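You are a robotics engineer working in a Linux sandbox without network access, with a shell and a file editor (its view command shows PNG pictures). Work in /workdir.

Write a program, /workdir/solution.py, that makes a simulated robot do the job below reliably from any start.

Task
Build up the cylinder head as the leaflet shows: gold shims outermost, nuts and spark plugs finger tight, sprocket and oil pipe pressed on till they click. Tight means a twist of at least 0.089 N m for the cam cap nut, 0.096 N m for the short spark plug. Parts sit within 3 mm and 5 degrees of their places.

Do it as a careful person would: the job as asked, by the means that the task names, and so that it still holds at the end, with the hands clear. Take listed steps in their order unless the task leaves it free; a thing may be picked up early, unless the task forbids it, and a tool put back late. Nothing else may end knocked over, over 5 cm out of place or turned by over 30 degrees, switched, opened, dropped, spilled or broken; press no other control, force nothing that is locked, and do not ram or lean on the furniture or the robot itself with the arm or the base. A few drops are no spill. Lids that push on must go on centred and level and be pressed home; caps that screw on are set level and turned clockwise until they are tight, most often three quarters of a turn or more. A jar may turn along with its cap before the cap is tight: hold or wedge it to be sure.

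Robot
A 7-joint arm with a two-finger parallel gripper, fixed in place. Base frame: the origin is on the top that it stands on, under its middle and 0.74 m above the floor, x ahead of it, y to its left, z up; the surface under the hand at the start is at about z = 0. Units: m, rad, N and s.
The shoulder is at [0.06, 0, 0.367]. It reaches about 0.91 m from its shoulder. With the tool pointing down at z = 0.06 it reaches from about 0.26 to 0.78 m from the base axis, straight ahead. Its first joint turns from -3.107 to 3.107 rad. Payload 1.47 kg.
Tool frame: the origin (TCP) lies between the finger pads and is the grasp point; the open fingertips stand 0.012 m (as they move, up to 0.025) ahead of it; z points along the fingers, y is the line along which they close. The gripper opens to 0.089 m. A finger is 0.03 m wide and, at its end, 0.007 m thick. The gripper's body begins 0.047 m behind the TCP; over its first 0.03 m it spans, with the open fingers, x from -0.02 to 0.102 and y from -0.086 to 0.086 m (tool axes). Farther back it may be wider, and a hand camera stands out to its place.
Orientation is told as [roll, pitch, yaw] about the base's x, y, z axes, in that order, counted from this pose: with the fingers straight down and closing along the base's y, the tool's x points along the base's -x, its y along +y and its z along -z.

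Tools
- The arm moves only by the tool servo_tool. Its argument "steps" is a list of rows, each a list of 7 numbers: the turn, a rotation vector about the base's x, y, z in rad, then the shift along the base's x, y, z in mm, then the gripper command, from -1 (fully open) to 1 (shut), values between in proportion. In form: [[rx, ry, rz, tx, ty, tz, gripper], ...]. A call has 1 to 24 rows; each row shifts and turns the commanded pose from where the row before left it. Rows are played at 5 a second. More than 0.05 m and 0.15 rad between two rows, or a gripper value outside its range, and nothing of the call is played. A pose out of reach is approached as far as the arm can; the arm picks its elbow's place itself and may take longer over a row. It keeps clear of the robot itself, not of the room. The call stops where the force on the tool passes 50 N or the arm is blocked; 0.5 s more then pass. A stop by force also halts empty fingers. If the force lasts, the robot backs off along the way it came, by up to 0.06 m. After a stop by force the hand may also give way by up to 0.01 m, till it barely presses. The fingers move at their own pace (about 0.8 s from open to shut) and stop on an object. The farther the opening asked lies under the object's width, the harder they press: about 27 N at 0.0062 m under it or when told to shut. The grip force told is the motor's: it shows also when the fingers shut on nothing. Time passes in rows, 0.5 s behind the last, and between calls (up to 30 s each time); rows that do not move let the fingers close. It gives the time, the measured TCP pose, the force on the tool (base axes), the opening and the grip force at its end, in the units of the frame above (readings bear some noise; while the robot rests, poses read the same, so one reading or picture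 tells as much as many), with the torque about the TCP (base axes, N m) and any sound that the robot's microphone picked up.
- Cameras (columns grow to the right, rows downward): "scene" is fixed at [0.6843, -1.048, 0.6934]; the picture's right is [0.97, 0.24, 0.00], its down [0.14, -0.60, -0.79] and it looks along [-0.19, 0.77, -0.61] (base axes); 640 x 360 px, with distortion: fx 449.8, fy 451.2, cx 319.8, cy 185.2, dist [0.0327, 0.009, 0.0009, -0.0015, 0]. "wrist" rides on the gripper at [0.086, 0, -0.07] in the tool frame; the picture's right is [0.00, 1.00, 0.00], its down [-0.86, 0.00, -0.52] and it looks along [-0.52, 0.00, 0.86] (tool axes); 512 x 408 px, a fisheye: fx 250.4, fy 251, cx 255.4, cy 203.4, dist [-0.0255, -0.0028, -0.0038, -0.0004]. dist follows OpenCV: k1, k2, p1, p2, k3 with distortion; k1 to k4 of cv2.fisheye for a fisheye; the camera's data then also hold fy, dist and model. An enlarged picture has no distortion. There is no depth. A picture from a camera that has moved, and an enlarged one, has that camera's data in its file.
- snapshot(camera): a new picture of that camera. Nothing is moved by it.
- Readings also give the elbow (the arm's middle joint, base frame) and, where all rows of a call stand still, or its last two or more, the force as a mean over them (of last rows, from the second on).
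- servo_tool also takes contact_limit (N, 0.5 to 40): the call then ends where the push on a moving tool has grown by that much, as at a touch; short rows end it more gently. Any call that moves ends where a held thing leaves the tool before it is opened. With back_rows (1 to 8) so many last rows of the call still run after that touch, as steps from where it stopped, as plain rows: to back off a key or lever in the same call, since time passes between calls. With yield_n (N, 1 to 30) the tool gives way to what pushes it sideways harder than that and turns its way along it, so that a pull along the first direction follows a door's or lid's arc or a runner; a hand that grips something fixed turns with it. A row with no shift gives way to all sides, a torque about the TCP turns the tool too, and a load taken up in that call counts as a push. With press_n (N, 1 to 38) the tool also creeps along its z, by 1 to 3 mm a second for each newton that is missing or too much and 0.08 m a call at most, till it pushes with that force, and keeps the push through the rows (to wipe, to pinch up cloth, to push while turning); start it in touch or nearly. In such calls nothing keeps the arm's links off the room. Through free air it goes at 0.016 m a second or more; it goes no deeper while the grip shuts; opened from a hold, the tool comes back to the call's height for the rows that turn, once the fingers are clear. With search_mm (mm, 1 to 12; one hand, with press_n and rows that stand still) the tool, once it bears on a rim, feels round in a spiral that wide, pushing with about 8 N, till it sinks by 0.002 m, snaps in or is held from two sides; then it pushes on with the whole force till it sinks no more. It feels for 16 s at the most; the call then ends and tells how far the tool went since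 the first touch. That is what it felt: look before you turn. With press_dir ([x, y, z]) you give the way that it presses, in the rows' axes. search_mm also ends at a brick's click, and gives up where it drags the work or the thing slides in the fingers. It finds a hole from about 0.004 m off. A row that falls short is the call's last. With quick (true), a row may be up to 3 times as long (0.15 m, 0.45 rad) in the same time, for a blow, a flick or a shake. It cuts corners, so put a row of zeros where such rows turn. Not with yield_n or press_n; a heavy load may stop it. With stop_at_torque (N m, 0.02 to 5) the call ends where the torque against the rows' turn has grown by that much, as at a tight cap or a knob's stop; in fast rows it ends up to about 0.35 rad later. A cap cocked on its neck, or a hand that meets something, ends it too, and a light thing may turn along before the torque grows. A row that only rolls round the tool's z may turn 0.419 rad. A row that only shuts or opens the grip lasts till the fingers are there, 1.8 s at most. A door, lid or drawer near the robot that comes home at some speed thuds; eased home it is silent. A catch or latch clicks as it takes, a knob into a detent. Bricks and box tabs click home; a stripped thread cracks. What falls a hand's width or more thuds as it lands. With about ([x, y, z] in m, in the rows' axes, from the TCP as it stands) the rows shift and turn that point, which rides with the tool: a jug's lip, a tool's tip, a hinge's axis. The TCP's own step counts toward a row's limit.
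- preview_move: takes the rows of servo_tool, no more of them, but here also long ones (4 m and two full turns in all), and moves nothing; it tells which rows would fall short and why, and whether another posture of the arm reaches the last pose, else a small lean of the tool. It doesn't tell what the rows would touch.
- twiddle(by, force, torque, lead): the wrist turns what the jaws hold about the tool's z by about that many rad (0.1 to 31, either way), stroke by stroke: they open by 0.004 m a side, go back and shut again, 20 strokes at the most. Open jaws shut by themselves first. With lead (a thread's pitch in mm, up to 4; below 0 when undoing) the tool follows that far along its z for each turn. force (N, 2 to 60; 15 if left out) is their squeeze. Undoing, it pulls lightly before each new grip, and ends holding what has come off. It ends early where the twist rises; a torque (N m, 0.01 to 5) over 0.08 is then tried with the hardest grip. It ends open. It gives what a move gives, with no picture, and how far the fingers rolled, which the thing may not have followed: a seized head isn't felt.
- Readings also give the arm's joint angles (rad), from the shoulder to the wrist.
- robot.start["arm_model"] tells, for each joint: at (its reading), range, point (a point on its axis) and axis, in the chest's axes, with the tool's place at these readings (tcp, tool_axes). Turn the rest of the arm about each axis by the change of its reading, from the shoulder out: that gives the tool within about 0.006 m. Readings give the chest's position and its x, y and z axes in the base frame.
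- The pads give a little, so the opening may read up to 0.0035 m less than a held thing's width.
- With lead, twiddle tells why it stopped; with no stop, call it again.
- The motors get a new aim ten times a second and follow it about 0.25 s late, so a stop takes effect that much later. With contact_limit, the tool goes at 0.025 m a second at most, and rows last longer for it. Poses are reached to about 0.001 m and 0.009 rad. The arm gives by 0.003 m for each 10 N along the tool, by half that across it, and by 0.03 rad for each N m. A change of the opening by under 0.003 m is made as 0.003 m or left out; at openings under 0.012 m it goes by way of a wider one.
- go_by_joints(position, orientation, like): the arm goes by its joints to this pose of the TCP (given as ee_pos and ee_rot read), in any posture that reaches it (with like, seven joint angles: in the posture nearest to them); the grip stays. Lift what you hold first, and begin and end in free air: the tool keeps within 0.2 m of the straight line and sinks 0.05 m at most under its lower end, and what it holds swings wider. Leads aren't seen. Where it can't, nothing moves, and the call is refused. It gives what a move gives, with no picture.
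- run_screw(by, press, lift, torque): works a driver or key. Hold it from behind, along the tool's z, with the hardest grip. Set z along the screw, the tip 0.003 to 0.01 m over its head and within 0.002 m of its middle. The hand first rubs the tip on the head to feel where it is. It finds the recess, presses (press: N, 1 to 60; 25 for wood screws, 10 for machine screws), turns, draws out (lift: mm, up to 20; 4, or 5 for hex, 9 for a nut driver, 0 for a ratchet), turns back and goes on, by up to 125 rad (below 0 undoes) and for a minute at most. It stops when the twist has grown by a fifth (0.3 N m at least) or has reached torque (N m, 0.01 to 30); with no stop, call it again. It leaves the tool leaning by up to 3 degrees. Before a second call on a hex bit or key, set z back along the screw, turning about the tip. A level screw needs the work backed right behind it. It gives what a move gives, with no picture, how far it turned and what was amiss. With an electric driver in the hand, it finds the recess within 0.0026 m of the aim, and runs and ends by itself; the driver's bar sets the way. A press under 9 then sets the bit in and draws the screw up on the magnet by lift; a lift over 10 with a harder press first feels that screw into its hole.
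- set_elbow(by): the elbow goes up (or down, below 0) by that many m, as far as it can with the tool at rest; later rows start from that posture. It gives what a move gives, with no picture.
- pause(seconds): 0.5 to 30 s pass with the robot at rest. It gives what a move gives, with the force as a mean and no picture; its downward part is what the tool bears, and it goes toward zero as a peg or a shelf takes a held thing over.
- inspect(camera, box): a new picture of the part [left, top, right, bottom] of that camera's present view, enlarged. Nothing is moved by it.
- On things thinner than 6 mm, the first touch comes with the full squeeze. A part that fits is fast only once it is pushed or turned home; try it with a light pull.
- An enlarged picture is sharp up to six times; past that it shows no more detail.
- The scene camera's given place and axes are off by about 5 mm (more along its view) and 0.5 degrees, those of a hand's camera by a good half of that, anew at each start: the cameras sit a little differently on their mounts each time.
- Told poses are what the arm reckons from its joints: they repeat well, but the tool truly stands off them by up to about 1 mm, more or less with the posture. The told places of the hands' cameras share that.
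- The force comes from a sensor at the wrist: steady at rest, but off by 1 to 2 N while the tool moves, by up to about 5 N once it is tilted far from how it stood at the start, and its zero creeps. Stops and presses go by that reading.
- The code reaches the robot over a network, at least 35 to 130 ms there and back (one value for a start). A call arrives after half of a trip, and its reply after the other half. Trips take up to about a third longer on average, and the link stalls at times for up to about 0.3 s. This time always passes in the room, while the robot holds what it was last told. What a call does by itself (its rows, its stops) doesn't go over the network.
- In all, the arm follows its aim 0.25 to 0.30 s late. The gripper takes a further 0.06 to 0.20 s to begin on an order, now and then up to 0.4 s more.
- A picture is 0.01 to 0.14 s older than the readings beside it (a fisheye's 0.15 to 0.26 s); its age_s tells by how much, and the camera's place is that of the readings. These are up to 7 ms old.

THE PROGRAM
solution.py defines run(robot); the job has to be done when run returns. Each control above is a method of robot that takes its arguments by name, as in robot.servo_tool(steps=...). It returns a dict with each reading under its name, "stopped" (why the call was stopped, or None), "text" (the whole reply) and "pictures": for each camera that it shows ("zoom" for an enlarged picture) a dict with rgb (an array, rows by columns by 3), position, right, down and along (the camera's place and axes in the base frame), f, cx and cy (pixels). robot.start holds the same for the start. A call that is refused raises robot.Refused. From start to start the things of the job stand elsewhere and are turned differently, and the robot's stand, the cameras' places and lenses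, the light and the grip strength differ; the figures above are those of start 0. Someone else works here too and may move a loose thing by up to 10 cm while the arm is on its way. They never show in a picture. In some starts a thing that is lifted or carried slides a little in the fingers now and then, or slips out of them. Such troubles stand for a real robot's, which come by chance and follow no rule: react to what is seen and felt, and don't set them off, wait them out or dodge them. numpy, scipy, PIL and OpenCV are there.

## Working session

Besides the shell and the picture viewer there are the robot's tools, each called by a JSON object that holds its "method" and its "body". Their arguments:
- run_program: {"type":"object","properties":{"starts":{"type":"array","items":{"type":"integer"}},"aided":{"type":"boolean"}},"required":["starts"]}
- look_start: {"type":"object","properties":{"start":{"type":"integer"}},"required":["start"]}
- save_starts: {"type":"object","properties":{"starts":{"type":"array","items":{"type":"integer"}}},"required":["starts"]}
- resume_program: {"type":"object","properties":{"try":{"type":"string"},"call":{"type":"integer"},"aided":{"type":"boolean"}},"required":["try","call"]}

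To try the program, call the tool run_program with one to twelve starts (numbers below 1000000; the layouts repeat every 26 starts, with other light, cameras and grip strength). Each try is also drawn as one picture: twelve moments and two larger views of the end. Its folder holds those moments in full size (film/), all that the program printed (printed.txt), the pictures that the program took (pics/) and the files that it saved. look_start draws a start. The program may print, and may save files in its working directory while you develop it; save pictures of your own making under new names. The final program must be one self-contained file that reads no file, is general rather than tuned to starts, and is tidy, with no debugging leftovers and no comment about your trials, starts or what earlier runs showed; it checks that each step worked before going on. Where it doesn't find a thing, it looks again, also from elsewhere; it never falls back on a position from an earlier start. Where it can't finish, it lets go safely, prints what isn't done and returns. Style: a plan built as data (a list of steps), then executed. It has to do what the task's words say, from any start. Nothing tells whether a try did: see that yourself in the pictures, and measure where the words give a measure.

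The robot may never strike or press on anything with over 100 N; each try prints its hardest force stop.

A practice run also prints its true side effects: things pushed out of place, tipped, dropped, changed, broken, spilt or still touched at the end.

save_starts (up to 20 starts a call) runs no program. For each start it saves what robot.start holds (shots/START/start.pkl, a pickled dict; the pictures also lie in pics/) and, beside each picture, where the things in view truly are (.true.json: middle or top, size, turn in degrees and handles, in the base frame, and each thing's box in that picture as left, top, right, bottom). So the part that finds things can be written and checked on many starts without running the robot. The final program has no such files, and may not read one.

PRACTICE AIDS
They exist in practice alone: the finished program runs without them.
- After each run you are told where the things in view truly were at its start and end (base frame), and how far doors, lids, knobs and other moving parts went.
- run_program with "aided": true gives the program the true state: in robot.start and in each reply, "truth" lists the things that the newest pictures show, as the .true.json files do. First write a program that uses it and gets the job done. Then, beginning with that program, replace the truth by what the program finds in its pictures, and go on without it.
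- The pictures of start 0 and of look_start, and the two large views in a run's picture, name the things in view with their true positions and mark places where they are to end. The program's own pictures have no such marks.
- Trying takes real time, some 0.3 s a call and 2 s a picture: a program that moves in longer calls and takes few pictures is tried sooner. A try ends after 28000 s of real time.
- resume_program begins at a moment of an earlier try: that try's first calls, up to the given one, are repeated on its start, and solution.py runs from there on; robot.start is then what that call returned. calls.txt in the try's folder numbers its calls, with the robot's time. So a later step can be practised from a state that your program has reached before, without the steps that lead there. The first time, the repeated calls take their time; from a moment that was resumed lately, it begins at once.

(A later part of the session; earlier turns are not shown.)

```bash
cd /workdir; cat src/10_geometry.py src/20_models.py src/25_kinds.py
```

```text
import itertools
from dataclasses import dataclass
from functools import cached_property, lru_cache

import cv2
import numpy as np
from scipy.optimize import least_squares
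from scipy.spatial import ConvexHull
from scipy.spatial.transform import Rotation

# ---------------------------------------------------------------- geometry (mm, rad; poses are 4 x 4 matrices)

PI = np.pi
EX, EY, EZ = np.eye(3)


def unit(v):
    return v / np.maximum(np.linalg.norm(v, axis=-1, keepdims=True), 1e-9)


def wrap(angle):
    return (angle + PI) % (2 * PI) - PI


def pose(position=(0, 0, 0), rotation=None):
    T = np.eye(4)
    T[:3, 3] = position
    if rotation is not None:
        T[:3, :3] = rotation
    return T


def shift(x=0.0, y=0.0, z=0.0):
    return pose((x, y, z))


def turn(rotvec):
    angle = float(np.sqrt(np.dot(rotvec, rotvec)))
    if angle < 1e-12:
        return np.eye(4)
    x, y, z = np.asarray(rotvec) / angle
    K = np.array([[0, -z, y], [z, 0, -x], [-y, x, 0]])
    return pose(rotation=np.eye(3) + np.sin(angle) * K + (1 - np.cos(angle)) * K @ K)


def rot_x(angle):
    return turn(EX * angle)


def rot_y(angle):
    return turn(EY * angle)


def rot_z(angle):
    return turn(EZ * angle)


def inv(T):
    return np.linalg.inv(T)


def apply(T, points):
    return np.asarray(points) @ T[:3, :3].T + T[:3, 3]


def turned_about(T, point, rotvec):
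    return pose(point) @ turn(rotvec) @ pose(-np.asarray(point)) @ T


def rotvec_between(A, B):
    """The turn, in the outer frame, that takes pose A to pose B."""
    return Rotation.from_matrix(B[:3, :3] @ A[:3, :3].T).as_rotvec()


def align(a, b):
    """The smallest turn that takes direction a to direction b."""
    axis = np.cross(a, b)
    return unit(axis) * np.arctan2(np.linalg.norm(axis), np.dot(a, b))


def heading_of(direction):
    return np.arctan2(direction[1], direction[0])


def box(x, y, z):
    return np.array(list(itertools.product(x, y, z)), float)


def grid(x, y, z, spacing):
    a, b = np.meshgrid(np.arange(x[0], x[1], spacing), np.arange(y[0], y[1], spacing))
    return np.stack([a, b, np.full(a.shape, float(z))], -1)


def lathe(profile, sides=24):
    """The corners of a convex body of revolution about z, from its (z, radius) pairs."""
    a = np.arange(sides) * 2 * PI / sides
    return np.array([(r * np.cos(t), r * np.sin(t), z) for z, r in profile for t in a])


def rod(z0, z1, radius, sides=24):
    return lathe([(z0, radius), (z1, radius)], sides)


def prism(outline, z0, z1):
    return np.array([(x, y, z) for x, y in outline for z in (z0, z1)], float)


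def ring(centre, radius, normal=EZ, span=(0, 2 * PI)):
    """A circle drawn on a face, as a chain of points and the face's normal."""
    a = np.linspace(*span, 25)
    side = unit(np.cross(normal, EZ)) if abs(normal[2]) < 0.9 else EX
    return np.asarray(centre) + radius * (np.outer(np.cos(a), side) + np.outer(np.sin(a), np.cross(side, normal))), normal


def frame_mark(x, y, z):
    corners = [(x[0], y[0]), (x[1], y[0]), (x[1], y[1]), (x[0], y[1]), (x[0], y[0])]
    return np.array([(a, b, z) for a, b in corners], float), EZ


class Shape:
    """A union of convex solids, with lines drawn on it; knows which of its edges a camera sees."""

    def __init__(self, solids, marks=(), spacing=1.5):
        self.spacing = spacing
        self.hulls = [ConvexHull(points) for points in solids]
        self.planes = [np.unique(hull.equations.round(5), axis=0) for hull in self.hulls]
        self.corners = np.vstack([hull.points[hull.vertices] for hull in self.hulls])
        self.middles = np.array([hull.points.mean(0) for hull in self.hulls])
        self.radii = np.array([np.linalg.norm(hull.points - m, axis=1).max() for hull, m in zip(self.hulls, self.middles)])
        self.centre = (self.corners.min(0) + self.corners.max(0)) / 2
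        self.radius = np.linalg.norm(self.corners - self.centre, axis=1).max()
        self.girth = 7 * self.radius
        edges = [(a, b, normal, normal) for chain, normal in marks for a, b in zip(chain, chain[1:])]
        drawn = len(edges)
        for hull in self.hulls:
            for i, (simplex, others) in enumerate(zip(hull.simplices, hull.neighbors)):
                for k, j in enumerate(others):
                    if j > i and hull.equations[i, :3] @ hull.equations[j, :3] < 0.9999:
                        a, b = hull.points[np.delete(simplex, k)]
                        edges.append((a, b, hull.equations[i, :3], hull.equations[j, :3]))
        rows = []
        for index, (a, b, first, second) in enumerate(edges):
            length = np.linalg.norm(b - a)
            n = max(1, round(length / spacing))
            sharp = index < drawn or first @ second < 0.6
            rows += [np.r_[a + (b - a) * (k + 0.5) / n, (b - a) / length, first, second, sharp, length / n] for k in range(n)]
        rows = np.array(rows)
        rows = rows[self.distance(rows[:, :3]) > -0.2]
        self.points, self.tangents, self.first, self.second = (rows[:, k:k + 3] for k in (0, 3, 6, 9))
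        self.sharp, self.lengths = rows[:, 12] > 0, rows[:, 13]

    def distance(self, points):
        """A lower bound of each point's distance from the shape, below 0 inside."""
        return np.min([(points @ p[:, :3].T + p[:, 3]).max(1) for p in self.planes], axis=0)

    def hides(self, points, eye, margin=-0.25):
        hidden = np.zeros(len(points), bool)
        if not len(points):
            return hidden
        middle = points.mean(0)
        aside = np.linalg.norm(np.cross(self.middles - eye, unit(middle - eye)), axis=1)
        for k in np.flatnonzero(aside < self.radii + np.linalg.norm(points - middle, axis=1).max()):
            p = self.planes[k]
            start = points @ p[:, :3].T + p[:, 3] - margin
            rate = p[:, :3] @ eye + p[:, 3] - margin - start
            t = -start / np.where(np.abs(rate) < 1e-9, 1e-9, rate)
            hidden |= np.where(rate < 0, t, 0).max(1).clip(0) < np.where(rate < 0, 1, t).min(1).clip(None, 1)
        return hidden

    def edges_seen_from(self, eye):
        sight = eye - self.points
        a, b = (sight * self.first).sum(1) > 0, (sight * self.second).sum(1) > 0
        index = np.flatnonzero((a != b) | (self.sharp & a))
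        return index[~self.hides(self.points[index], eye)] if len(self.hulls) > 1 else index

    @cached_property
    def core(self):
        """Points spread through the inside."""
        points = np.random.default_rng(0).uniform(self.corners.min(0), self.corners.max(0), (1000, 3))
        depth = -self.distance(points)
        return points[depth > 0.15 * depth.max()][:40]

    @cached_property
    def skin(self):
        """Points spread over the surface."""
        found, spacing = [], 1.5 * self.spacing
        for hull in self.hulls:
            for a, b, c in hull.points[hull.simplices]:
                n = int(max(np.linalg.norm(b - a), np.linalg.norm(c - a), np.linalg.norm(c - b)) / spacing) + 1
                i, j = np.triu_indices(n + 1)
                found.append(a + np.outer(i / n, b - a) + np.outer(1 - j / n, c - a))
        found = np.vstack(found)
        found = found[np.unique(np.round(found / spacing * 1.2), axis=0, return_index=True)[1]]
        return np.vstack([found[self.distance(found) > -0.5], self.points[self.sharp]])


# ---------------------------------------------------------------- the kit
# Head frame: x along the camshaft toward the chain end, y toward the leaflet, z up from the table.

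BOARD_TOP, LOW_DECK, DECK, CAM_AXIS, STUD_TOP = 15.0, 60.0, 77.0, 103.0, 127.0
BORES, SADDLES, STUD_Y, PORT_X, PORT_Y, PLUG_Y = (-78, -22, 22, 78), (-50, 50), 23, 22, 35, -64
ALONG_X = rot_y(PI / 2)

HEAD = Shape(
    [box((-100, 100), (-37, 48), (BOARD_TOP, DECK)), box((-100, 100), (-87, -30), (BOARD_TOP, LOW_DECK))]
    + [box((x - 9, x + 9), (s * 11.15, s * 32), (DECK - 1, CAM_AXIS)) for x in SADDLES for s in (-1, 1)]
    + [box((x - 9, x + 9), (-13, 13), (DECK - 1, CAM_AXIS - 11)) for x in SADDLES]
    + [lathe([(CAM_AXIS - 1, 3.9), (STUD_TOP - 1.2, 3.9), (STUD_TOP, 2.8)], 12) + (x, s * STUD_Y, 0)
       for x in SADDLES for s in (-1, 1)],
    [ring((x, 0, DECK), 14) for x in BORES]
    + [ring((s * PORT_X, PORT_Y, DECK), r) for s in (-1, 1) for r in (4.22, 7.27)]
    + [ring((x, PLUG_Y, LOW_DECK), r) for x in SADDLES for r in (7.09, 12.26)]
    + [frame_mark((70, 98), (-72, -56), LOW_DECK), frame_mark((-25, 25), (-74, -54), LOW_DECK)], spacing=4)

BOARD_X, BOARD_Y, TABLE_EDGE = (-340, 340), (-126, 174), -172
POSTS = (-305, -258, -211, -164)
BOARD = Shape([box(BOARD_X, BOARD_Y, (0, BOARD_TOP))], spacing=3)
MAT = Shape([box((-500, 500), (TABLE_EDGE + 5, 300), (-0.1, 0))], spacing=500)
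FIXTURES = Shape(
    [rod(BOARD_TOP, 22, 3.6, 8) + (x, 34, 0) for x in POSTS]
    + [rod(BOARD_TOP, 23, 7.5, 12) + (x, -26, 0) for x in POSTS]
    + [box((s * 100, s * 112), (-60, 22), (BOARD_TOP, 23)) for s in (-1, 1)]
    + [box((-70, 70), y, (BOARD_TOP, 23)) for y in ((-99, -87), (48, 60))]
    + [box((x - 16, x + 16), (-100, -69), (BOARD_TOP, 31)) for x in (210, 280)]
    + [box((x - 7, x + 7), (114, 150), (BOARD_TOP, 72)) for x in SADDLES]
    + [box((x - 12, x + 12), (87, 111), (BOARD_TOP, 28.5)) for x in (228, 272)]
    + [box((214, 236), (-8, 16), (BOARD_TOP, 27)), box((220, 230), (-19, 27), (BOARD_TOP, 27))]
    + [box((280, 300), (-22, 30), (BOARD_TOP, 31)), box((287, 293), (-28, 36), (BOARD_TOP, 31))], spacing=3)
NAME_PLATE = Shape([box((-85, 85), (-122, -104), (BOARD_TOP - 0.2, BOARD_TOP + 0.1))])

# Leaflet frame: x along its foot, y toward its back.
LEAFLET_LEAN = rot_x(np.radians(62))
LEAFLET = Shape([apply(LEAFLET_LEAN, box((-210, 210), (0, 300), (-1, 1)))], spacing=6)

TAPPET = Shape([lathe([(0, 12.2), (1.4, 13.5), (23.5, 13.5), (24, 12.9)])], [ring((0, 0, 24), 12.15)])
SHIM = Shape([lathe([(0, 10.4), (0.6, 11), (3.4, 11), (4, 10.4)])])
NUT = Shape([rod(0, 13, 7.5, 6)], [ring((0, 0, 13), 4.3), ring((0, 0, 0), 4.3, -EZ)], spacing=1)
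CAP = Shape(
    [prism([(sx * x, sy * y) for x, y in ((32, 4), (28, 9)) for sx in (-1, 1) for sy in (-1, 1)], 0, 16),
     np.vstack([box((-15.5, 15.5), (-9, 9), (15.4,)), box((-9.1, 9.1), (-9, 9), (19,))])],
    [ring((s * STUD_Y, 0, z), 4.55, n) for s in (-1, 1) for z, n in ((16, EZ), (0, -EZ))]
    + [ring((0, s * 9, 0), 11.2, s * EY, (0, PI)) for s in (-1, 1)])
PLUG = Shape([lathe([(0, 5.8), (1, 6.8), (13, 6.8)]), rod(12, 21, 10), rod(20, 31, 12, 6),
              lathe([(30, 6.3), (46, 6.3), (63.5, 5)]), rod(62.5, 72, 2.8, 12)])
SPACER = Shape([lathe([(-5, 13.3), (-4.3, 14), (4.3, 14), (5, 13.3)])], [ring((0, 0, s * 5), 7.6, s * EZ) for s in (-1, 1)])
SPROCKET = Shape([rod(-7, 7, 12.3), rod(-2.2, 2.2, 26)], [ring((0, 0, s * 7), 7.8, s * EZ) for s in (-1, 1)])
PIPE = Shape(
    [rod(0, 38, 3.5, 12) + (s * PORT_X, 0, 0) for s in (-1, 1)]
    + [lathe([(8, 6.4), (13.5, 6.4), (14.5, 5.4)], 16) + (s * PORT_X, 0, 0) for s in (-1, 1)]
    + [apply(shift(z=47) @ ALONG_X, points)
       for points in (rod(-14, 14, 3.5, 12), lathe([(-9, 5.4), (-8.2, 6.2), (8.2, 6.2), (9, 5.4)]))])
CAMSHAFT = Shape(
    [rod(-96, 101, 8.5), rod(100, 104, 13), lathe([(103, 7), (129, 7), (133, 4.5)])]
    + [rod(x - 9, x + 9, 11) for x in SADDLES] + [rod(s * 36, s * 40, 14.5) for s in (-1, 1)]
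    + [rod(x - 6, x + 6, 12.5) for x in BORES], spacing=2.5)


@dataclass(eq=False)
class Kind:
    name: str
    shape: Shape
    count: int
    rests: tuple = ()       # how it may lie: (attitude with the long side along x, headings to try)
    props: tuple = ()       # the slopes at which it may be propped on something
    tint: tuple = None      # weights of log red, green and blue that come to over 1 on it


def headings(span, step):
    return np.radians(np.arange(0, span, step))


UPRIGHT, INVERTED, ON_SIDE, ON_FLAT = np.eye(4), rot_x(PI), rot_x(PI / 2), ALONG_X @ rot_z(PI / 6)
GOLD, BLUE = (0.7, 0.7, -1.4), (-2, 0, 2)
KINDS = {kind.name: kind for kind in (
    Kind("plug", PLUG, 2, ((ON_FLAT, headings(360, 10)),), (-0.3, -0.15, 0.15, 0.3)),
    Kind("tappet", TAPPET, 4, ((UPRIGHT, [0]), (ON_FLAT, headings(180, 15)))),
    Kind("nut", NUT, 4, ((UPRIGHT, headings(60, 20)), (ON_FLAT, headings(180, 20))), tint=GOLD),
    Kind("cap", CAP, 2, ((UPRIGHT, headings(180, 10)), (INVERTED, headings(180, 10)), (ON_SIDE, headings(360, 10))), (-0.33, 0.33)),
    Kind("gold shim", SHIM, 2, ((UPRIGHT, [0]),), tint=GOLD), Kind("blue shim", SHIM, 2, ((UPRIGHT, [0]),), tint=BLUE),
    Kind("camshaft", CAMSHAFT, 1),
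    Kind("spacer", SPACER, 1), Kind("sprocket", SPROCKET, 1), Kind("oil pipe", PIPE, 1))}
HOMES = [(name, shift(x, -26.4, 23)) for name, x in zip(("gold shim", "blue shim") * 2, POSTS)] + [
    ("camshaft", shift(0, 131.6, 75) @ ALONG_X), ("spacer", shift(225.2, 3.6, 35) @ ALONG_X),
    ("sprocket", shift(290.2, 3.6, 48) @ ALONG_X), ("oil pipe", shift(250, 99, 20.5))]
```

```bash
cd /workdir; cat src/30_vision.py src/40_hand.py
```

```text
# ---------------------------------------------------------------- pictures and fitting shapes to their edges

CHANCE = 0.4    # a match no better than this tells nothing


class View:
    """One picture with its camera. A hand camera's known mounting error is taken out."""

    def __init__(self, picture, mounting=np.eye(4)):
        u, _, vt = np.linalg.svd(np.column_stack([picture[k] for k in ("right", "down", "along")]))
        self.told = pose(np.asarray(picture["position"]) * 1000, u @ vt)
        self.camera = self.told @ mounting
        self.fingers = []
        self.focal = np.array([picture["f"], picture.get("fy", picture["f"])])
        self.middle = np.array([picture["cx"], picture["cy"]])
        self.distortion = picture.get("dist")
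        self.rgb = np.ascontiguousarray(picture["rgb"])
        self.size = np.array(self.rgb.shape[1::-1])
        tone = cv2.GaussianBlur(np.log(self.rgb.astype(np.float32) + 20), (0, 0), 0.8)
        self.slopes = [cv2.Sobel(tone, cv2.CV_32F, dx, 1 - dx, scale=1 / 8) for dx in (1, 0)]
        self.free = self.telling = np.ones(self.rgb.shape[:2], np.uint8)
        self.foreign = np.zeros(self.rgb.shape[:2], np.float32)
        self._maps = {}

    @property
    def eye(self):
        return self.camera[:3, 3]

    def project(self, points):
        local = (points - self.eye) @ self.camera[:3, :3]
        xy = local[..., :2] / np.maximum(local[..., 2:], 1.0)
        if self.distortion is not None:
            r2 = (xy ** 2).sum(-1, keepdims=True).clip(0, 2)
            xy = xy * (1 + self.distortion[0] * r2 + self.distortion[1] * r2 ** 2)
        return xy * self.focal + self.middle

    def shows(self, pixels, border=2):
        return ((pixels >= border) & (pixels <= self.size - 1 - border)).all(-1)

    def scale_at(self, point):
        """Pixels per mm."""
        return self.focal[0] / max((point - self.eye) @ self.camera[:3, 2], 1.0)

    def ray(self, pixel):
        return self.camera[:3, :3] @ np.append((pixel - self.middle) / self.focal, 1)

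    def sample(self, image, pixels):
        pixels = pixels.astype(np.float32)
        return cv2.remap(image, pixels[..., 0], pixels[..., 1], cv2.INTER_LINEAR)

    def contrast(self, pixels, normals):
        """The colour step across the given normals, less the step along them."""
        gx, gy = (self.sample(slope, pixels) for slope in self.slopes)
        nx, ny = normals[:, None, :1], normals[:, None, 1:]
        return np.linalg.norm(gx * nx + gy * ny, axis=-1) - 1.5 * np.linalg.norm(gx * ny - gy * nx, axis=-1)

    @cached_property
    def edges(self):
        """For each of 12 directions, how surely an edge runs through each pixel."""
        gx, gy = self.slopes
        xx, xy, yy = ((a * b).sum(-1) for a, b in ((gx, gx), (gx, gy), (gy, gy)))
        maps = []
        for a in np.arange(12) * PI / 12:
            c, s = np.float32(np.cos(a)), np.float32(np.sin(a))
            across = np.sqrt(np.abs(c * c * xx + 2 * c * s * xy + s * s * yy))
            along = np.sqrt(np.abs(xx + yy - across ** 2))
            maps.append(edge_certainty(across - 1.5 * along - 0.5 * cv2.blur(across, (9, 9))))
        return (255 * np.array(maps)).astype(np.uint8)

    def mask(self, bodies, rim=0):
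        """1 where the bodies show, and for `rim` pixels around them."""
        mask = np.zeros(self.rgb.shape[:2], np.uint8)
        for shape, T in bodies:
            for hull in shape.hulls:
                points = apply(T, hull.points)
                ahead = (points - self.eye) @ self.camera[:3, 2] - 20
                if ahead.min() < 0 < ahead.max():
                    i, j = np.nonzero(np.outer(ahead > 0, ahead < 0))
                    points = np.vstack([points[ahead > 0], points[i] + (points[j] - points[i]) * (ahead[i] / (ahead[i] - ahead[j]))[:, None]])
                if ahead.max() > 0:
                    cv2.fillConvexPoly(mask, cv2.convexHull(self.project(points).astype(np.int32)), 1)
        return widened(mask, rim)

    def explain(self, bodies, head):
        """Sets the known bodies aside, and marks what has not the colour of the board or the mat (above 0)."""
        self._maps = {}
        scale = self.focal[0] / np.linalg.norm(self.eye * EZ / self.camera[2, 2])
        self.free = 1 - self.mask([*bodies, *self.fingers], round(1.5 * scale))
        rgb = cv2.GaussianBlur(self.rgb, (0, 0), max(1.0, 0.4 * scale)).astype(np.float32)
        tone = np.log(rgb + 8)
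        hue, readable = tone[..., ::2] - tone[..., 1:2], (self.free > 0) & (rgb.max(-1) < 245)
        plate, board, table = (self.mask([(shape, head)]) for shape in (NAME_PLATE, BOARD, MAT))
        away, seam = np.full(board.shape, np.inf, np.float32), plate.copy()
        for area in (plate, board & (1 - plate), table & (1 - board)):
            seam |= widened(area, round(2 * scale)) & widened(1 - area, round(3 * scale))
            if (readable & (area > 0)).sum() > 200 * scale ** 2:
                distance = np.linalg.norm(hue - np.median(hue[readable & (area > 0)], axis=0), axis=-1)
                away = np.where(widened(area, round(2 * scale)), np.minimum(away, distance), away)
        self.foreign = np.clip((away - 0.11) / 0.1, np.float32(0.5) * widened(plate, round(2 * scale)) - 0.5, 0.5) * (readable & np.isfinite(away))
        near_thing = widened(cv2.blur(self.foreign, (5, 5)), round(2 * scale)) > 0.2
        self.telling = self.free * ((widened(table, round(2 * scale)) > seam) | near_thing)

    def evidence_maps(self, step, border):
        """Evidence for (above 0) and against an edge of each direction, and a thing: shrunk by `step`, with a border."""
        if (step, border) not in self._maps:
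            maps = [(widened(sure * self.telling, (step + 1) // 2) / np.float32(255) - CHANCE) * self.telling for sure in self.edges]
            maps = [cv2.GaussianBlur(np.float32(m[::step, ::step]), (3, 3), 0.6) for m in [*maps, self.foreign]]
            self._maps[step, border] = np.pad(maps, ((0, 0), (border, border + 1), (border, border + 1)))
        return self._maps[step, border]


def widened(image, pixels):
    return cv2.dilate(image, np.ones((2 * pixels + 1,) * 2))


def edge_certainty(contrast):
    return np.clip((contrast - 0.006) / 0.03, 0, 1)


def outline(shape, T, view, screens=()):
    """The shape's edge points that the view shows: their indices, pixels and normals in the picture."""
    index = shape.edges_seen_from(apply(inv(T), view.eye))
    points = apply(T, shape.points[index])
    pixels = view.project(points)
    keep = view.shows(pixels)
    for screen, S in [*screens, *view.fingers]:
        keep[keep] = ~screen.hides(apply(inv(S), points[keep]), apply(inv(S), view.eye))
    index, points, pixels = index[keep], points[keep], pixels[keep]
    along = unit(view.project(points + 0.1 * shape.tangents[index] @ T[:3, :3].T) - pixels)
    return index, pixels, along[:, ::-1] * (1, -1)


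def edge_profiles(view, pixels, normals, reach):
    offsets = np.arange(-int(2 * reach) - 6, int(2 * reach) + 7) / 2
    contrast = view.contrast(pixels[:, None] + offsets[None, :, None] * normals[:, None], normals)
    crisp = contrast[:, 6:-6] - 0.5 * np.minimum(contrast[:, :-12], contrast[:, 12:]).clip(0)
    return offsets[6:-6], contrast[:, 5:-5], crisp


def nearest_edges(view, pixels, normals, reach):
    """For each point, how far along its normal the likeliest edge lies, and how sure that edge is."""
    offsets, contrast, crisp = edge_profiles(view, pixels, normals, reach)
    before, here, after = contrast[:, :-2], contrast[:, 1:-1], contrast[:, 2:]
    sure = edge_certainty(crisp) * ((here >= before) & (here > after))
    liking = sure * np.abs(here) ** 0.3 * np.exp(-(offsets / reach) ** 2)
    at = np.arange(len(pixels)), liking.argmax(1)
    bend = np.minimum(before[at] - 2 * here[at] + after[at], -1e-6)
    return offsets[at[1]] + 0.25 * np.clip((before[at] - after[at]) / bend, -1, 1), sure[at]


@dataclass
class Fit:
    pose: np.ndarray
    match: float = 0.0      # the share of the expected edges that are there
    evidence: float = 0.0   # from edges and colour, in mm of edge


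def judge(shape, T, views, screens=()):
    found = length = evidence = 0.0
    for view in views:
        index, pixels, normals = outline(shape, T, view, screens)
        if len(index):
            scale = view.scale_at(apply(T, shape.centre))
            slack = max(1.2, 0.45 * scale)
            offset, sure = nearest_edges(view, pixels, normals, 1.5 * slack)
            sure = sure * np.exp(-(offset / slack) ** 4)
            found += sure @ shape.lengths[index]
            length += shape.lengths[index].sum()
            evidence += (sure - CHANCE) * view.sample(view.telling, pixels[None])[0] @ shape.lengths[index]
            around = view.mask([(shape, T)], round(4 * scale)) > view.mask([(shape, T)], round(2 * scale))
            spill = view.foreign[around].clip(0).sum() / (around.sum() + 1)
            evidence += (view.sample(view.foreign, view.project(apply(T, shape.core))[None]).mean() - 4 * spill) * shape.girth
    return Fit(T, found / max(length, 1e-6), evidence / (len(views) + 0.5))


def refine(shape, T, views, reaches=(3, 2, 1.2, 0.8), slack=(9, 9, 9, 0.3, 0.3, 0.3), axes=np.eye(3),
           screens=(), prior=None):
    """Pulls pose T onto the pictures' edges. `reaches` are the search widths in mm, round by round;
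    `slack` is how far the pose may be off `prior` along and about `axes`."""
    prior = T if prior is None else prior
    stiffness = np.kron(np.eye(2), axes.T) / np.array(slack)[:, None]
    for reach in reaches:
        pairs = []
        for view in views:
            index, pixels, normals = outline(shape, T, view, screens)
            if len(index) > 5:
                scale = view.scale_at(apply(T, shape.centre))
                width = max(2.0, reach * scale)
                offset, sure = nearest_edges(view, pixels, normals, width)
                pairs.append((view, shape.points[index], pixels + offset[:, None] * normals, normals, sure, width))
        for _ in range(4):
            centre = apply(T, shape.centre)
            rows, errors = [stiffness], [stiffness @ np.r_[apply(prior, shape.centre) - centre, rotvec_between(T, prior)]]
            for view, local, target, normals, sure, width in pairs:
                points = apply(T, local)
                pixels = view.project(points)
                error = ((target - pixels) * normals).sum(1)
                slope = np.column_stack([((view.project(points + e) - pixels) * normals).sum(1) for e in 0.01 * np.eye(3)]) * 100
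                weight = np.sqrt(sure / (1 + (3 * error / width) ** 2)) / width
                rows.append(np.column_stack([slope, np.cross(points - centre, slope)]) * weight[:, None])
                errors.append(error * weight)
            step = np.linalg.lstsq(np.vstack(rows), np.concatenate(errors), rcond=None)[0]
            T = pose(step[:3]) @ turned_about(T, centre, step[3:])
    return judge(shape, T, views, screens)


def match_map(shape, T, views, moves, grain):
    """For each of the moves, the evidence (mm of edge) that the shape lies there."""
    centre = apply(T, shape.centre)
    score, seen = np.zeros(moves.shape[:2]), 0.5
    for view in views:
        index = shape.edges_seen_from(apply(inv(T), view.eye))
        length, index = shape.lengths[index].sum(), index[::1 + len(index) // (20 + 2 * int(shape.radius))]
        points, step = apply(T, shape.points[index]), max(1, round(grain * view.scale_at(centre)))
        pixels, offsets = view.project(points), (view.project(centre + moves) - view.project(centre)) / step
        along = view.project(points + 0.1 * shape.tangents[index] @ T[:3, :3].T) - pixels
        bins = np.round(np.arctan2(along[:, 1], along[:, 0]) / PI * 12 + 6).astype(int) % 12
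        n = 8 * int(np.abs(offsets).max() / 8 + 1)
        maps = view.evidence_maps(step, 2 * n)
        for pixels, layers, weight in ((pixels, bins, length), (view.project(apply(T, shape.core)), -1, shape.girth)):
            rows = np.column_stack([np.round(pixels / step) + n, np.zeros(len(pixels)) + layers]).astype(int)
            total = np.zeros((2 * n + 1, 2 * n + 1), np.float32)
            for x, y, k in rows[((rows[:, :2] >= 0) & (rows[:, :2] < np.array(maps.shape[:0:-1]) - 2 * n)).all(1)].tolist():
                total += maps[k, y:y + 2 * n + 1, x:x + 2 * n + 1]
            score += view.sample(total, offsets + n) * weight / len(rows)
        seen += view.shows(view.project(centre + moves))
    return score / seen


def slide(shape, T, views, reach, grain=1.0):
    """The best place for the shape when it slides level by up to `reach` mm: its evidence and the pose."""
    moves = grid((-reach, reach + 0.1), (-reach, reach + 0.1), 0, grain)
    score = match_map(shape, T, views, moves, grain)
    return score.max(), pose(moves.reshape(-1, 3)[score.argmax()]) @ T

# ---------------------------------------------------------------- the arm and its hand

FULL_OPENING = 88.8
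TOOL_AT_ZERO = pose(rotation=np.diag([-1.0, 1, -1]))
CAMERA = pose((86.3, 0, -69.4), np.column_stack([(0, 1, 0), (-0.8553, 0, -0.5182), (-0.5182, 0, 0.8553)]))
BEST_SIGHT = 0.25      # the angle to the tool's z at which the camera's view is freest of the fingers
NEAREST_WRIST = 205.0  # to the first joint's axis


class Setback(Exception):
    """A try did not work, and another may."""


def downward(heading, tilt=0.0):
    """Fingers down, the camera's side toward `heading` and lifted by `tilt`."""
    return rot_z(heading) @ rot_y(-tilt) @ rot_x(PI)


def finger_reach(opening):
    return float(np.interp(opening, (35, 50, 70, FULL_OPENING), (25, 23.2, 19, 12.6)))


def hand_boxes(narrow, wide):
    """Boxes (low corner, high corner) around the hand while its opening lies between the two."""
    tip, back, a, b = finger_reach(narrow), finger_reach(wide) - 43, narrow / 2, wide / 2
    fingers = [((-15, a, back), (15, b + 7, tip)), ((-11, a, back), (11, b + 12.5, tip - 6)),
               ((-14, a, -50), (14, b + 22, tip - 41)), ((-14, a, -90), (14, min(b + 45, 78), tip - 50))]
    mirrored = [((lo[0], -hi[1], lo[2]), (hi[0], -lo[1], hi[2])) for lo, hi in fingers]
    body = [((-22, -54, -62), (22, 54, -47)), ((-30, -54, -85), (30, 54, -60)), ((-38, -54, -150), (38, 54, -80)),
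            ((66, -22, -108), (106, 22, -52)), ((30, -10, -125), (80, 10, -78)), ((-62, -25, -125), (-30, 25, -70)),
            ((-45, -45, -295), (45, 45, -150))]
    return np.array(fingers + mirrored + body, float)


@lru_cache
def fingers_shape(opening):
    boxes = hand_boxes(opening, opening)[[0, 1, 2, 4, 5, 6]] + [[-0.7], [0.7]]
    return Shape([box(*b.T) for b in boxes], spacing=50)


class Kinematics:
    def __init__(self, start):
        model = start["arm_model"]
        chest = pose(np.array(start["chest position"]) * 1000, np.array(start["chest axes"]).T)
        self.zero, self.limits = np.array(model["at"]), np.array(model["range"])
        self.points = apply(chest, np.array(model["point"]) * 1000)
        self.axes = unit(np.array(model["axis"]) @ chest[:3, :3].T)
        self.tool = chest @ pose(np.array(model["tcp"]) * 1000, np.array(model["tool_axes"]).T)
        self.shoulder = self.points[1]
        upper, fore = np.linalg.norm(self.points[[3, 4]] - self.points[[1, 3]], axis=1)
        self.span = upper + fore

    def forward(self, joints):
        T, points, axes = np.eye(4), [], []
        for point, axis, angle in zip(self.points, self.axes, joints - self.zero):
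            points.append(apply(T, point))
            axes.append(T[:3, :3] @ axis)
            step = turn(axis * angle)
            step[:3, 3] = point - step[:3, :3] @ point
            T = T @ step
        return T @ self.tool, np.array(points), np.array(axes)

    def outward(self, point):
        return heading_of(point - self.shoulder)

    def wrist_offset(self, T):
        return (apply(T, (0, 0, -200)) - self.shoulder)[:2]

    def kept_out(self, T, nearest):
        offset = self.wrist_offset(T)
        return shift(*(unit(offset) * max(0, nearest - np.linalg.norm(offset)))) @ T

    def roll_between(self, A, B):
        """The turn about the tool's z from A to B, the way round that the last joint allows."""
        roll = shortest_roll(A, B)
        a, b = (self.nearest_joints(T)[0] for T in (A, B))
        wanted = b[6] - a[6] - wrap(b[0] - a[0])
        return wanted + wrap(roll - wanted)

    def stretch(self, T):
        """Roughly how far the wrist is from the shoulder, as a share of the arm's length."""
        z = T[..., :3, 2]
        flange = T[..., :3, 3] - 247 * z - self.shoulder
        across = flange - (flange * z).sum(-1, keepdims=True) * z
        return np.linalg.norm(flange - 76 * unit(across), axis=-1) / self.span

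    def nearest_joints(self, T):
        """Joint angles with the elbow up, and by how much they miss the pose."""
        q = np.array([heading_of(self.wrist_offset(T)), 0.3, 0, 1.7, 0, 1.0, 0])
        q[6] = shortest_roll(self.forward(q)[0], T)
        for _ in range(40):
            tool, points, axes = self.forward(q)
            error = np.r_[T[:3, 3] - tool[:3, 3], 300 * rotvec_between(tool, T), -10 * q[2], -3 * q[4]]
            J = np.vstack([np.cross(axes, tool[:3, 3] - points).T, 300 * axes.T, 10 * np.eye(7)[2], 3 * np.eye(7)[4]])
            step = np.linalg.solve(J.T @ J + 60 * np.eye(7), J.T @ error)
            q += step * min(1, 0.5 / max(np.abs(step).max(), 1e-9))
            if np.abs(step).max() < 3e-3:
                break
        q[6] = wrap(q[6])
        return q, np.linalg.norm(error[:6])

    def solve(self, T):
        """Joint angles with room to spare in every joint, or None."""
        if self.stretch(T) > 0.985 or np.linalg.norm(self.wrist_offset(T)) < NEAREST_WRIST:
            return None
        q, miss = self.nearest_joints(T)
        room = np.minimum(q - self.limits[:, 0], self.limits[:, 1] - q)
        return q if miss < 2 and (room > (0.1, 0.1, 0.1, 0.06, 0.1, 0.1, 0.3)).all() else None


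class Hand:
    """Moves the tool and keeps the newest readings. `aim` is the pose last commanded."""

    def __init__(self, robot):
        self.robot = robot
        self.arm = Kinematics(robot.start)
        self.lens = robot.start["pictures"]["wrist"]
        self.mounting = np.eye(4)
        self.command = -1.0
        self.read(robot.start)
        self.aim = self.tool

    def read(self, reply):
        self.tool = pose(np.array(reply["ee_pos"]) * 1000, Rotation.from_euler("xyz", reply["ee_rot"]).as_matrix()) @ TOOL_AT_ZERO
        self.joints = np.array(reply["joint angles"])
        self.opening = reply["opening"] * 1000
        self.force, self.torque = np.array(reply["contact_force"]), np.array(reply["ft_torque"])
        self.text = reply["text"]
        self.stopped = bool(reply["stopped"]) or "out of reach" in self.text

    def follow(self, path, rests=0, **options):
        """Plays one row for each pose. Tells whether the last one was reached without a stop."""
        path = [T for A, B in zip([self.aim] + path, path) for T in between(A, B, 49.5, stride=0.149)]
        path += (path[-1:] or [self.aim]) * rests
        for start in range(0, len(path), 24):
            rows = []
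            for T in path[start:start + 24]:
                rows.append([*map(float, rotvec_between(self.aim, T)), *map(float, T[:3, 3] - self.aim[:3, 3]), self.command])
                self.aim = T
            self.read(self.robot.servo_tool(steps=rows, **options))
            if self.stopped:
                self.aim = self.tool
                return False
        return True

    def line(self, goal, pace=45.0, rests=0, **options):
        return self.follow(between(self.aim, goal, pace), rests, **options)

    def settle(self, goal):
        """In free air: makes up for what the commanded pose has drifted from the measured one."""
        if np.linalg.norm(self.tool[:3, 3] - self.aim[:3, 3]) > 1.5 or np.linalg.norm(rotvec_between(self.tool, self.aim)) > 0.012:
            self.aim = self.tool
            self.line(goal, rests=1)

    def by_joints(self, goal, joints):
        angles = Rotation.from_matrix((goal @ inv(TOOL_AT_ZERO))[:3, :3]).as_euler("xyz")
        self.read(self.robot.go_by_joints(position=(goal[:3, 3] / 1000).tolist(), orientation=angles.tolist(), like=joints.tolist()))
        self.aim = self.tool

    def set_opening(self, opening):
        self.command = float(np.clip(1 - 2 * opening / FULL_OPENING, -1, 1))
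        self.follow([], rests=1)
        return self.opening

    def picture(self, point, radius):
        """An enlarged picture of the ball of that radius around the point."""
        local = apply(inv(self.tool @ CAMERA @ self.mounting), point)
        angle = np.arctan2(np.linalg.norm(local[:2]), local[2])
        bent = angle * (1 + sum(k * angle ** (2 * i + 2) for i, k in enumerate(self.lens["dist"])))
        middle = unit(local[:2]) * bent * self.lens["f"] + (self.lens["cx"], self.lens["cy"])
        half = max(36.0, self.lens["f"] * np.arctan(radius / np.linalg.norm(local)))
        size = np.array(self.lens["rgb"].shape[1::-1])
        middle = np.clip(middle, 20, size - 20)
        corners = np.clip([middle - half, middle + half], 0, size).round().ravel()
        reply = self.robot.inspect(camera="wrist", box=[int(c) for c in corners])
        view = View(reply["pictures"]["zoom"], self.mounting)
        view.tool = view.told @ inv(CAMERA)
        view.fingers = [(fingers_shape(round(self.opening)), view.tool)]
        return view


def shortest_roll(A, B):
    swung = turn(align(A[:3, 2], B[:3, 2])) @ A
    return heading_of(swung[:3, :3].T @ B[:3, 0])


def between(A, B, pace=45.0, roll=None, parts=1, stride=0.14):
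    """Poses from A to B, `parts` to a row: the tool's z swings straight over while the tool rolls about it."""
    swing, way = align(A[:3, 2], B[:3, 2]), B[:3, 3] - A[:3, 3]
    roll = shortest_roll(A, B) if roll is None else roll
    n = parts * (int(max(np.linalg.norm(way) / pace, np.hypot(roll, np.linalg.norm(swing)) / stride)) + 1)
    return [pose(A[:3, 3] + way * s, (turn(swing * s) @ A @ rot_z(roll * s))[:3, :3]) for s in np.arange(1, n + 1) / n]
```

```bash
cd /workdir; cat src/45_find.py src/47_parts.py src/50_bench.py src/55_scout.py
```

```text
# ---------------------------------------------------------------- finding things

def top_view(view, points):
    pixels = view.project(points)
    return view.sample(view.rgb, pixels), view.shows(pixels)


def mat_green(view):
    """By how much the mat's green exceeds its red, in this camera's colours."""
    return np.percentile(np.diff(np.log(cv2.blur(view.rgb, (5, 5))[..., :2] + 6.0)), 92)


def board_guesses(view):
    """Likely head frames, the best first: the board has green mat along all four sides and blue shims at one end."""
    cell = 6.0
    area = grid((-1250, 1250), (-1250, 1250), BOARD_TOP, cell)
    rgb, seen = top_view(view, area)
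    r, g, b = np.moveaxis(np.log(rgb.astype(np.float32) + 6), -1, 0)
    greenest = mat_green(view)
    mat = seen * np.clip((g - r - greenest + 0.12) / 0.08, 0, 1).astype(np.float32)
    wood = seen * np.clip((r - g + greenest - 0.14) / 0.08, 0, 1).astype(np.float32)
    blue = seen * np.clip((b - r - 0.3) / 0.3, 0, 1).astype(np.float32)
    middle = (np.array(mat.shape) - 1) / 2
    (x0, x1), (y0, y1) = BOARD_X, BOARD_Y
    sides = [((x, x + 330), (y + s * 8, y + s * 36), (x, x + 330), (y - s * 8, y - s * 36)) for x in (x0, 10) for y, s in ((y0, -1), (y1, 1))]
    sides += [((x + s * 8, x + s * 36), BOARD_Y, (x - s * 8, x - s * 36), BOARD_Y) for x, s in ((x0, -1), (x1, 1))]
    guesses = []
    for degrees in range(0, 360, 2):
        warp = cv2.getRotationMatrix2D(tuple(middle), degrees, 1)
        mats, woods, blues = (cv2.warpAffine(layer, warp, layer.shape) for layer in (mat, wood, blue))

        def mean(layer, x, y):
            size = tuple(max(1, round(abs(span[1] - span[0]) / cell)) for span in (x, y))
            return np.roll(cv2.blur(layer, size), (-round(np.mean(y) / cell), -round(np.mean(x) / cell)), (0, 1))

        score = sum(mean(mats, xo, yo) * (mean(woods, xi, yi) - mean(mats, xi, yi)) for xo, yo, xi, yi in sides)
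        score += np.minimum(12 * mean(blues, (POSTS[1] - 20, POSTS[3] + 20), (-46, -6)), 1) - mean(woods, (-90, 90), (-75, 35))
        row, column = np.unravel_index(score.argmax(), score.shape)
        place = area[0, 0, :2] + cell * np.array([column, row])
        guesses.append((score.max(), rot_z(np.radians(degrees)) @ shift(*place)))
    scores = np.array([score for score, _ in guesses])
    peaks = [k for k in np.argsort(-scores) if scores[k] >= np.roll(scores, 8 - k)[:17].max()]
    return [guesses[k][1] for k in peaks[:3]]


def find_head(view, guess):
    """The head frame near the guess, from one picture."""
    fits = [slide(HEAD, guess @ rot_z(a), [view], 45, grain=1.5) for a in np.radians(np.arange(-6, 6.1, 1.5))]
    return refine(HEAD, max(fits, key=lambda fit: fit[0])[1], [view], (4, 3, 2, 1.2), slack=(9, 9, 2, 0.005, 0.005, 0.1))


def calibrate(views, head):
    """The camera's mounting error and the head frame that together fit all the views best."""
    def poses(x):
        return pose(x[:3]) @ turn(x[3:6]), head @ pose(x[6:9]) @ rot_z(x[9])

    def errors(x):
        mounting, T = poses(x)
        found = [x / (2.5, 2.5, 2.5, 0.006, 0.006, 0.006, 20, 20, 0.5, 0.1)]
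        for view, points, target, normals, weight in pairs:
            view.camera = view.told @ mounting
            found.append(((view.project(apply(T, points)) - target) * normals).sum(1) * weight)
        return np.concatenate(found)

    head = shift(*head[:2, 3]) @ rot_z(heading_of(head[:, 0]))
    pairs = []
    for view in views:
        fit = find_head(view, head) if view.shows(view.project(apply(head, HEAD.centre)), 60) else Fit(head)
        if fit.match > 0.5:
            index, pixels, normals = outline(HEAD, fit.pose, view)
            offset, sure = nearest_edges(view, pixels, normals, 2.5)
            weight = np.sqrt(sure / sure.sum()) * 10 / view.scale_at(head[:3, 3])
            pairs.append((view, HEAD.points[index], pixels + offset[:, None] * normals, normals, weight))
    mounting, head = poses(least_squares(errors, np.zeros(10), x_scale=[1] * 3 + [0.01] * 3 + [1] * 3 + [0.01]).x)
    for view in views:
        view.camera = view.told @ mounting
    return mounting, shift(z=-head[2, 3]) @ head


def find_leaflet(views, head):
    """The leaflet's pose: behind the board, pale on the inside of its outline and with green mat on the outside."""
    along, up = np.linspace(-200, 200, 21), np.linspace(10, 200, 11)
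    rim = [np.vstack([np.column_stack([along, 0 * along + d, 0 * along])] + [np.column_stack([0 * up + s * (210 - d), up, 0 * up]) for s in (-1, 1)])
           for d in (4, 12, 30, -5, -12)]
    rim, inside = apply(LEAFLET_LEAN, np.array(rim)), np.array([1, 1, 1, -1.5, -1.5])[:, None]
    layers = []
    for view in views:
        r, g, b = np.moveaxis(np.log(view.rgb.astype(np.float32) + 6), -1, 0)
        mat = np.clip((g - r - mat_green(view) + 0.11) / 0.06, 0, 1)
        pale = np.clip((b - np.median(b[mat > 0.9]) - 0.2) / 0.2, 0, 1) * (r - b < np.median((r - b)[mat > 0.9]) + 0.4)
        layers.append((view, (pale * (1 - mat) - mat).astype(np.float32)))

    def best_of(us, vs, headings):
        best = (-np.inf, None)
        places = box(us, vs, (0, BOARD_TOP))
        for heading in headings:
            points = apply(head, places[:, None, None] + apply(rot_z(heading), rim))
            total = 0
            for view, layer in layers:
                pixels = view.project(points).reshape(len(places), -1, 2)
                value = (view.sample(layer, pixels) * view.shows(pixels)).reshape(points.shape[:3]) * inside
                total = total + np.minimum(value[:, :3].sum(1), value[:, 3:].sum(1)).clip(-1).sum(1)
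            if total.max() > best[0]:
                best = total.max(), (*places[total.argmax()], heading)
        return best[1]

    u, v, z, heading = best_of(np.arange(-400, 400, 12), np.arange(150, 400, 8), np.radians(np.arange(-30, 31, 3)))
    u, v, z, heading = best_of(u + np.arange(-15, 16, 3), v + np.arange(-10, 11, 2), heading + np.radians(np.arange(-3, 3.1, 0.5)))
    return refine(LEAFLET, head @ shift(u, v, z) @ rot_z(heading), views, (25, 16, 10, 6), (20, 20, 9, 0.03, 0.03, 0.05)).pose

def ground(points):
    """The height of the table or the board under points of the head frame."""
    return BOARD_TOP * ((np.abs(points[..., 0]) < BOARD_X[1]) & (points[..., 1] > BOARD_Y[0]) & (points[..., 1] < BOARD_Y[1]))


def resting(shape, attitude):
    """The pose in that attitude with the middle over the origin and the lowest point on z = 0."""
    return shift(*-apply(attitude, shape.centre)[:2], -apply(attitude, shape.corners)[:, 2].min()) @ attitude


def showing(views, point, border=0):
    return [view for view in views if view.shows(view.project(point), border)]


def tinted(kind, views, points):
    """How much of the kind's colour shows around the points, from 0 to 1, in the view that shows most."""
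    shares = [np.zeros(points.shape[:2])]
    for view in views if kind.tint else ():
        colour = np.clip((np.log(view.rgb + np.float32(12)) @ np.float32(kind.tint) - 0.85) / 0.3, 0, 1)
        blur = 4 * view.scale_at(points.mean((0, 1)))
        shares.append(view.sample(cv2.GaussianBlur(colour * view.free, (0, 0), blur), view.project(points)))
    return np.max(shares, axis=0)


def sweep(kind, views, head, x, y):
    """Places in the ranges (head frame) where a part of that kind may lie, the likeliest first."""
    grain, tile, found = 2.0, 100, []
    poses = [resting(kind.shape, rot_z(a) @ attitude) for attitude, angles in kind.rests for a in angles]
    for u, v in itertools.product(np.arange(*x, tile), np.arange(*y, tile)):
        places = grid((u - 4, u + tile + 4), (v - 4, v + tile + 4), 0, grain)
        places[..., 2] = ground(places)
        middle = np.array([u + tile / 2, v + tile / 2, 8])
        near = showing(views, apply(head, middle), -60)
        moves = (places - middle) @ head[:3, :3].T
        score = np.max([match_map(kind.shape, head @ pose(middle) @ T, near, moves, grain) for T in poses], axis=0)
        score += 100 * tinted(kind, near, apply(head, places + (0, 0, 6)))
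        peaks = (score >= cv2.dilate(score, np.ones((9, 9)))) & (score > 15)
        found += zip(score[peaks], apply(head, places[peaks]))
    places = np.array([place for _, place in sorted(found, key=lambda f: -f[0])])
    return [p for k, p in enumerate(places) if (np.linalg.norm(places[:k, :2] - p[:2], axis=1) > 0.5 * kind.shape.radius + 4).all()]


def identify(kind, place, views, head, screens, reach=8):
    """How a part of that kind lies near the place."""
    shape, local = kind.shape, apply(inv(head), place)
    views = showing(views, place, -10)
    guesses = []
    for height in np.unique(ground(local + box((-1, 1), (-1, 1), (0,)) * shape.radius)):
        for (attitude, angles), slope in itertools.product(kind.rests, (0, *kind.props)):
            poses = [shift(*place[:2], height) @ resting(shape, rot_z(a) @ rot_y(slope) @ attitude) for a in angles]
            guesses.append((*max((slide(shape, T, views, reach, 1.5) for T in poses), key=lambda g: g[0]), slope))
    guesses.sort(key=lambda g: -g[0] * (0.9 if g[2] else 1))
    fits = []
    for _, T, slope in guesses[:4]:
        fit = refine(shape, T, views, slack=(9, 9, 3, 0.1, 0.1, 0.3) if slope else (9, 9, 0.15, 0.003, 0.003, 0.3), screens=screens)
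        fit.match -= 0.03 * bool(slope)
        fits.append(fit)
    return max(fits, key=lambda fit: fit.evidence)


def clearance(shape, T, bodies):
    """How far the shape is from the nearest of the bodies, below 0 where it cuts into one."""
    points, centre = apply(T, shape.skin), apply(T, shape.centre)
    near = [(other, S) for other, S in bodies if other.distance(apply(inv(S), centre[None]))[0] < shape.radius + 10]
    return min([other.distance(apply(inv(S), points)).min() for other, S in near], default=10.0)


def find_parts(wanted, views, head, bodies, x, y):
    """Looks for so many parts of each kind in the ranges (head frame) and gives those that show plainly: (kind, fit)."""
    for view in views:
        view.explain(bodies, head)
    fits = [(kind, identify(kind, place, views, head, bodies))
            for kind, count in wanted.items() for place in sweep(kind, views, head, x, y)[:count + 4]]
    found = []
    for kind, fit in sorted(fits, key=lambda f: -f[1].evidence / np.sqrt(f[0].shape.girth)):
        others = bodies + [(BOARD, head)] + [(k.shape, f.pose) for k, f in found]
        missing = wanted[kind] > sum(k is kind for k, _ in found)
        if DEBUG: print('   ',kind.name,round(fit.evidence),apply(inv(head),apply(fit.pose,kind.shape.centre)).round(),fit.pose[2,:3].round(1),round(clearance(kind.shape, fit.pose, others)))
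        if missing and fit.evidence > 0.06 * kind.shape.girth and clearance(kind.shape, fit.pose, others) > -0.3 * kind.shape.radius:
            found.append((kind, fit))
    return found
DEBUG=0


# ---------------------------------------------------------------- the bench: what stands where, and free ways

HAND_MARGINS = np.array([0, 0.3, 1, 2] * 2 + [2, 2, 2, 4, 2, 4, 6])
ARM_BASE = Shape([rod(100, 330, 68, 12) + (60, 0, 0), box((-140, 142), (-135, 220), (0, 102))], spacing=10)


@dataclass(eq=False)
class Part:
    kind: Kind
    pose: np.ndarray
    fitted: bool = False

    @property
    def centre(self):
        return apply(self.pose, self.kind.shape.centre)


def touches(boxes, points, margins):
    points = points[(np.abs(points - (boxes.max((0, 1)) + boxes.min((0, 1))) / 2) < np.ptp(boxes, axis=(0, 1)) / 2 + 20).all(1)]
    x, y, z = points.T.copy()
    for (lo, hi), m in zip(boxes, margins):
        if ((z < hi[2] + m) & (z > lo[2] - m) & (x < hi[0] + m) & (x > lo[0] - m) & (y < hi[1] + m) & (y > lo[1] - m)).any():
            return True
    return False


class Bench:
    """The kit as last seen, and the hand's ways through it."""

    def __init__(self, hand):
        self.hand, self.arm = hand, hand.arm
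        self.head = np.eye(4)
        self.leaflet = None
        self.parts = []
        self.held, self.in_hand = None, None

    def move_head(self, head):
        for part in self.parts:
            if part.fitted:
                part.pose = head @ inv(self.head) @ part.pose
        self.head = head

    def bodies(self, without=()):
        found = [(HEAD, self.head), (FIXTURES, self.head), (ARM_BASE, np.eye(4))] + [(LEAFLET, self.leaflet)] * (self.leaflet is not None)
        return found + [(part.kind.shape, part.pose) for part in self.parts if part is not self.held and part not in without]

    def obstacles(self, without=()):
        return np.vstack([apply(T, shape.skin) for shape, T in self.bodies(without)] + [apply(self.head, BOARD.points[BOARD.points[:, 2] > 14])])

    def height_over_ground(self, points):
        return np.minimum(BOARD.distance(apply(inv(self.head), points)), points[:, 2])

    def is_clear(self, tool, boxes, cloud, margin):
        """Whether the boxes that ride on the tool keep their distance from the cloud, the board and the table."""
        margins = np.append(HAND_MARGINS, 0)[:len(boxes)] + margin
        corners = np.where(box((0, 1), (0, 1), (0, 1))[None], boxes[:, 1:], boxes[:, :1]).reshape(-1, 3)
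        if (self.height_over_ground(apply(tool, corners)) < np.repeat(margins, 8)).any():
            return False
        return not touches(boxes, apply(inv(tool), cloud), margins)

    def posture(self, tool, cloud):
        """Joint angles for the pose with the forearm and wrist clear of the room, or None."""
        joints = self.arm.solve(tool)
        if joints is not None:
            points = self.arm.forward(joints)[1]
            links = np.vstack([np.linspace(points[3], points[4], 5)[2:], points[6]])
            high = cloud[(cloud[:, 2] > links[:, 2].min() - 70) & (np.hypot(cloud[:, 0] - 60, cloud[:, 1]) > 80)]
            if links[:, 2].min() > 80 and (np.linalg.norm(high[:, None] - links, axis=-1) > 70).all():
                return joints
        return None

    def hand_volume(self):
        boxes = hand_boxes(self.hand.opening, self.hand.opening)
        if self.held:
            corners = apply(self.in_hand, self.held.kind.shape.corners)
            boxes = np.vstack([boxes, [(corners.min(0), corners.max(0))]])
        return boxes

    def way(self, goal):
        """Up, across as low as is safe, and down to the goal: a pose for each row."""
        start, cloud, boxes = self.hand.aim, self.obstacles(), self.hand_volume()
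        roll = self.arm.roll_between(start, goal)
        nearest = min(NEAREST_WRIST, *(np.linalg.norm(self.arm.wrist_offset(T)) for T in (start, goal)))
        for floor in np.arange(min(start[2, 3], goal[2, 3]), 450, 20):
            up, over = (shift(z=max(0, floor - T[2, 3])) @ T for T in (start, goal))
            across = [self.arm.kept_out(T, nearest) for T in between(up, over, 45, roll, parts=2)]
            if all(self.is_clear(T, boxes, cloud, 8) for T in [up] + across[::-1]):
                rise = between(start, up) + [up] if floor > start[2, 3] else []
                return rise + across[1::2] + ([over] + between(over, goal) if floor > goal[2, 3] else [])
        raise Setback("no free way")

    def travel(self, goal):
        if not self.hand.follow(self.way(goal), rests=1):
            raise Setback("stopped on the way")
        self.hand.settle(goal)

    def viewpoint(self, point, distance, side=0.0, slant=0.0):
        """A tool pose whose camera sees the point. `side` turns the camera's side away from outward,
        `slant` turns its sight from straight down toward that side; both give way where the arm needs it."""
        cloud, boxes = self.obstacles(), self.hand_volume()
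        choices = itertools.product((0, 0.5, -0.5, 1, -1), (0, 0.3, -0.3, 0.6, -0.6), (1, 1.3))
        for turned, leant, farther in sorted(choices, key=lambda c: abs(c[0]) + 1.2 * abs(c[1]) + 2 * c[2]):
            T = downward(self.arm.outward(point) + side + turned, BEST_SIGHT + slant + leant)
            T = pose(point - apply(T @ pose(CAMERA[:3, 3]) @ rot_y(-BEST_SIGHT), (0, 0, distance * farther))) @ T
            if self.is_clear(T, boxes, cloud, 25) and self.posture(T, cloud) is not None:
                return T
        raise Setback("no place to look from")

    def look(self, point, radius, distance, side=0.0, slant=0.0):
        self.travel(self.viewpoint(point, distance, side, slant))
        return self.hand.picture(point, radius)

# ---------------------------------------------------------------- looking around

SEARCH_AREA = (-400, 400), (TABLE_EDGE + 2, 230)
STATIONS = [(0, -90), (160, -90), (320, -90), (320, 135), (160, 135), (0, 135), (-160, 135), (-320, 135), (-320, -90), (-160, -90)]


class Scout:
    """Finds the kit and keeps the bench's picture of it up to date."""

    def __init__(self, bench):
        self.bench, self.hand = bench, bench.hand

    def find_head(self):
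        bench, hand = self.bench, self.hand
        hand.line(shift(z=max(0, 345 - hand.aim[2, 3])) @ hand.aim)
        for bench.head in board_guesses(View(hand.robot.start["pictures"]["scene"])):
            middle = apply(bench.head, (0, -20, DECK))
            above = bench.viewpoint(middle, 400)
            hand.by_joints(above, hand.arm.solve(above))
            views = [hand.picture(middle, 160)]
            fit = find_head(views[0], bench.head)
            if fit.match > 0.55:
                bench.head = shift(*fit.pose[:2, 3]) @ rot_z(heading_of(fit.pose[:, 0]))
                views += [bench.look(apply(bench.head, (0, -20, DECK)), 125, 240, *way) for way in ((1.7, -0.3), (-1.7, 0.1))]
                hand.mounting, bench.head = calibrate(views, bench.head)
                return
        raise Setback("the cylinder head was not found")

    def survey(self, side=0.0):
        bench, views, wide = self.bench, [], []
        for u, v in STATIONS:
            views.append(bench.look(apply(bench.head, (u, v, BOARD_TOP)), 165, 355, side))
            if bench.leaflet is None and v > 0 and abs(u) < 200:
                wide.append(self.hand.picture(apply(bench.head, (u, 270, BOARD_TOP)), 260))
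        if wide:
            bench.leaflet = find_leaflet(wide, bench.head)
            bench.parts = [Part(KINDS[name], bench.head @ T) for name, T in HOMES]
        self.take_stock(views, *SEARCH_AREA)

    def take_stock(self, views, x, y):
        bench = self.bench
        wanted = {kind: kind.count - sum(part.kind is kind for part in bench.parts) for kind in KINDS.values() if kind.rests}
        for kind, fit in find_parts({kind: n for kind, n in wanted.items() if n}, views, bench.head, bench.bodies(), x, y):
            bench.parts.append(Part(kind, fit.pose))
```

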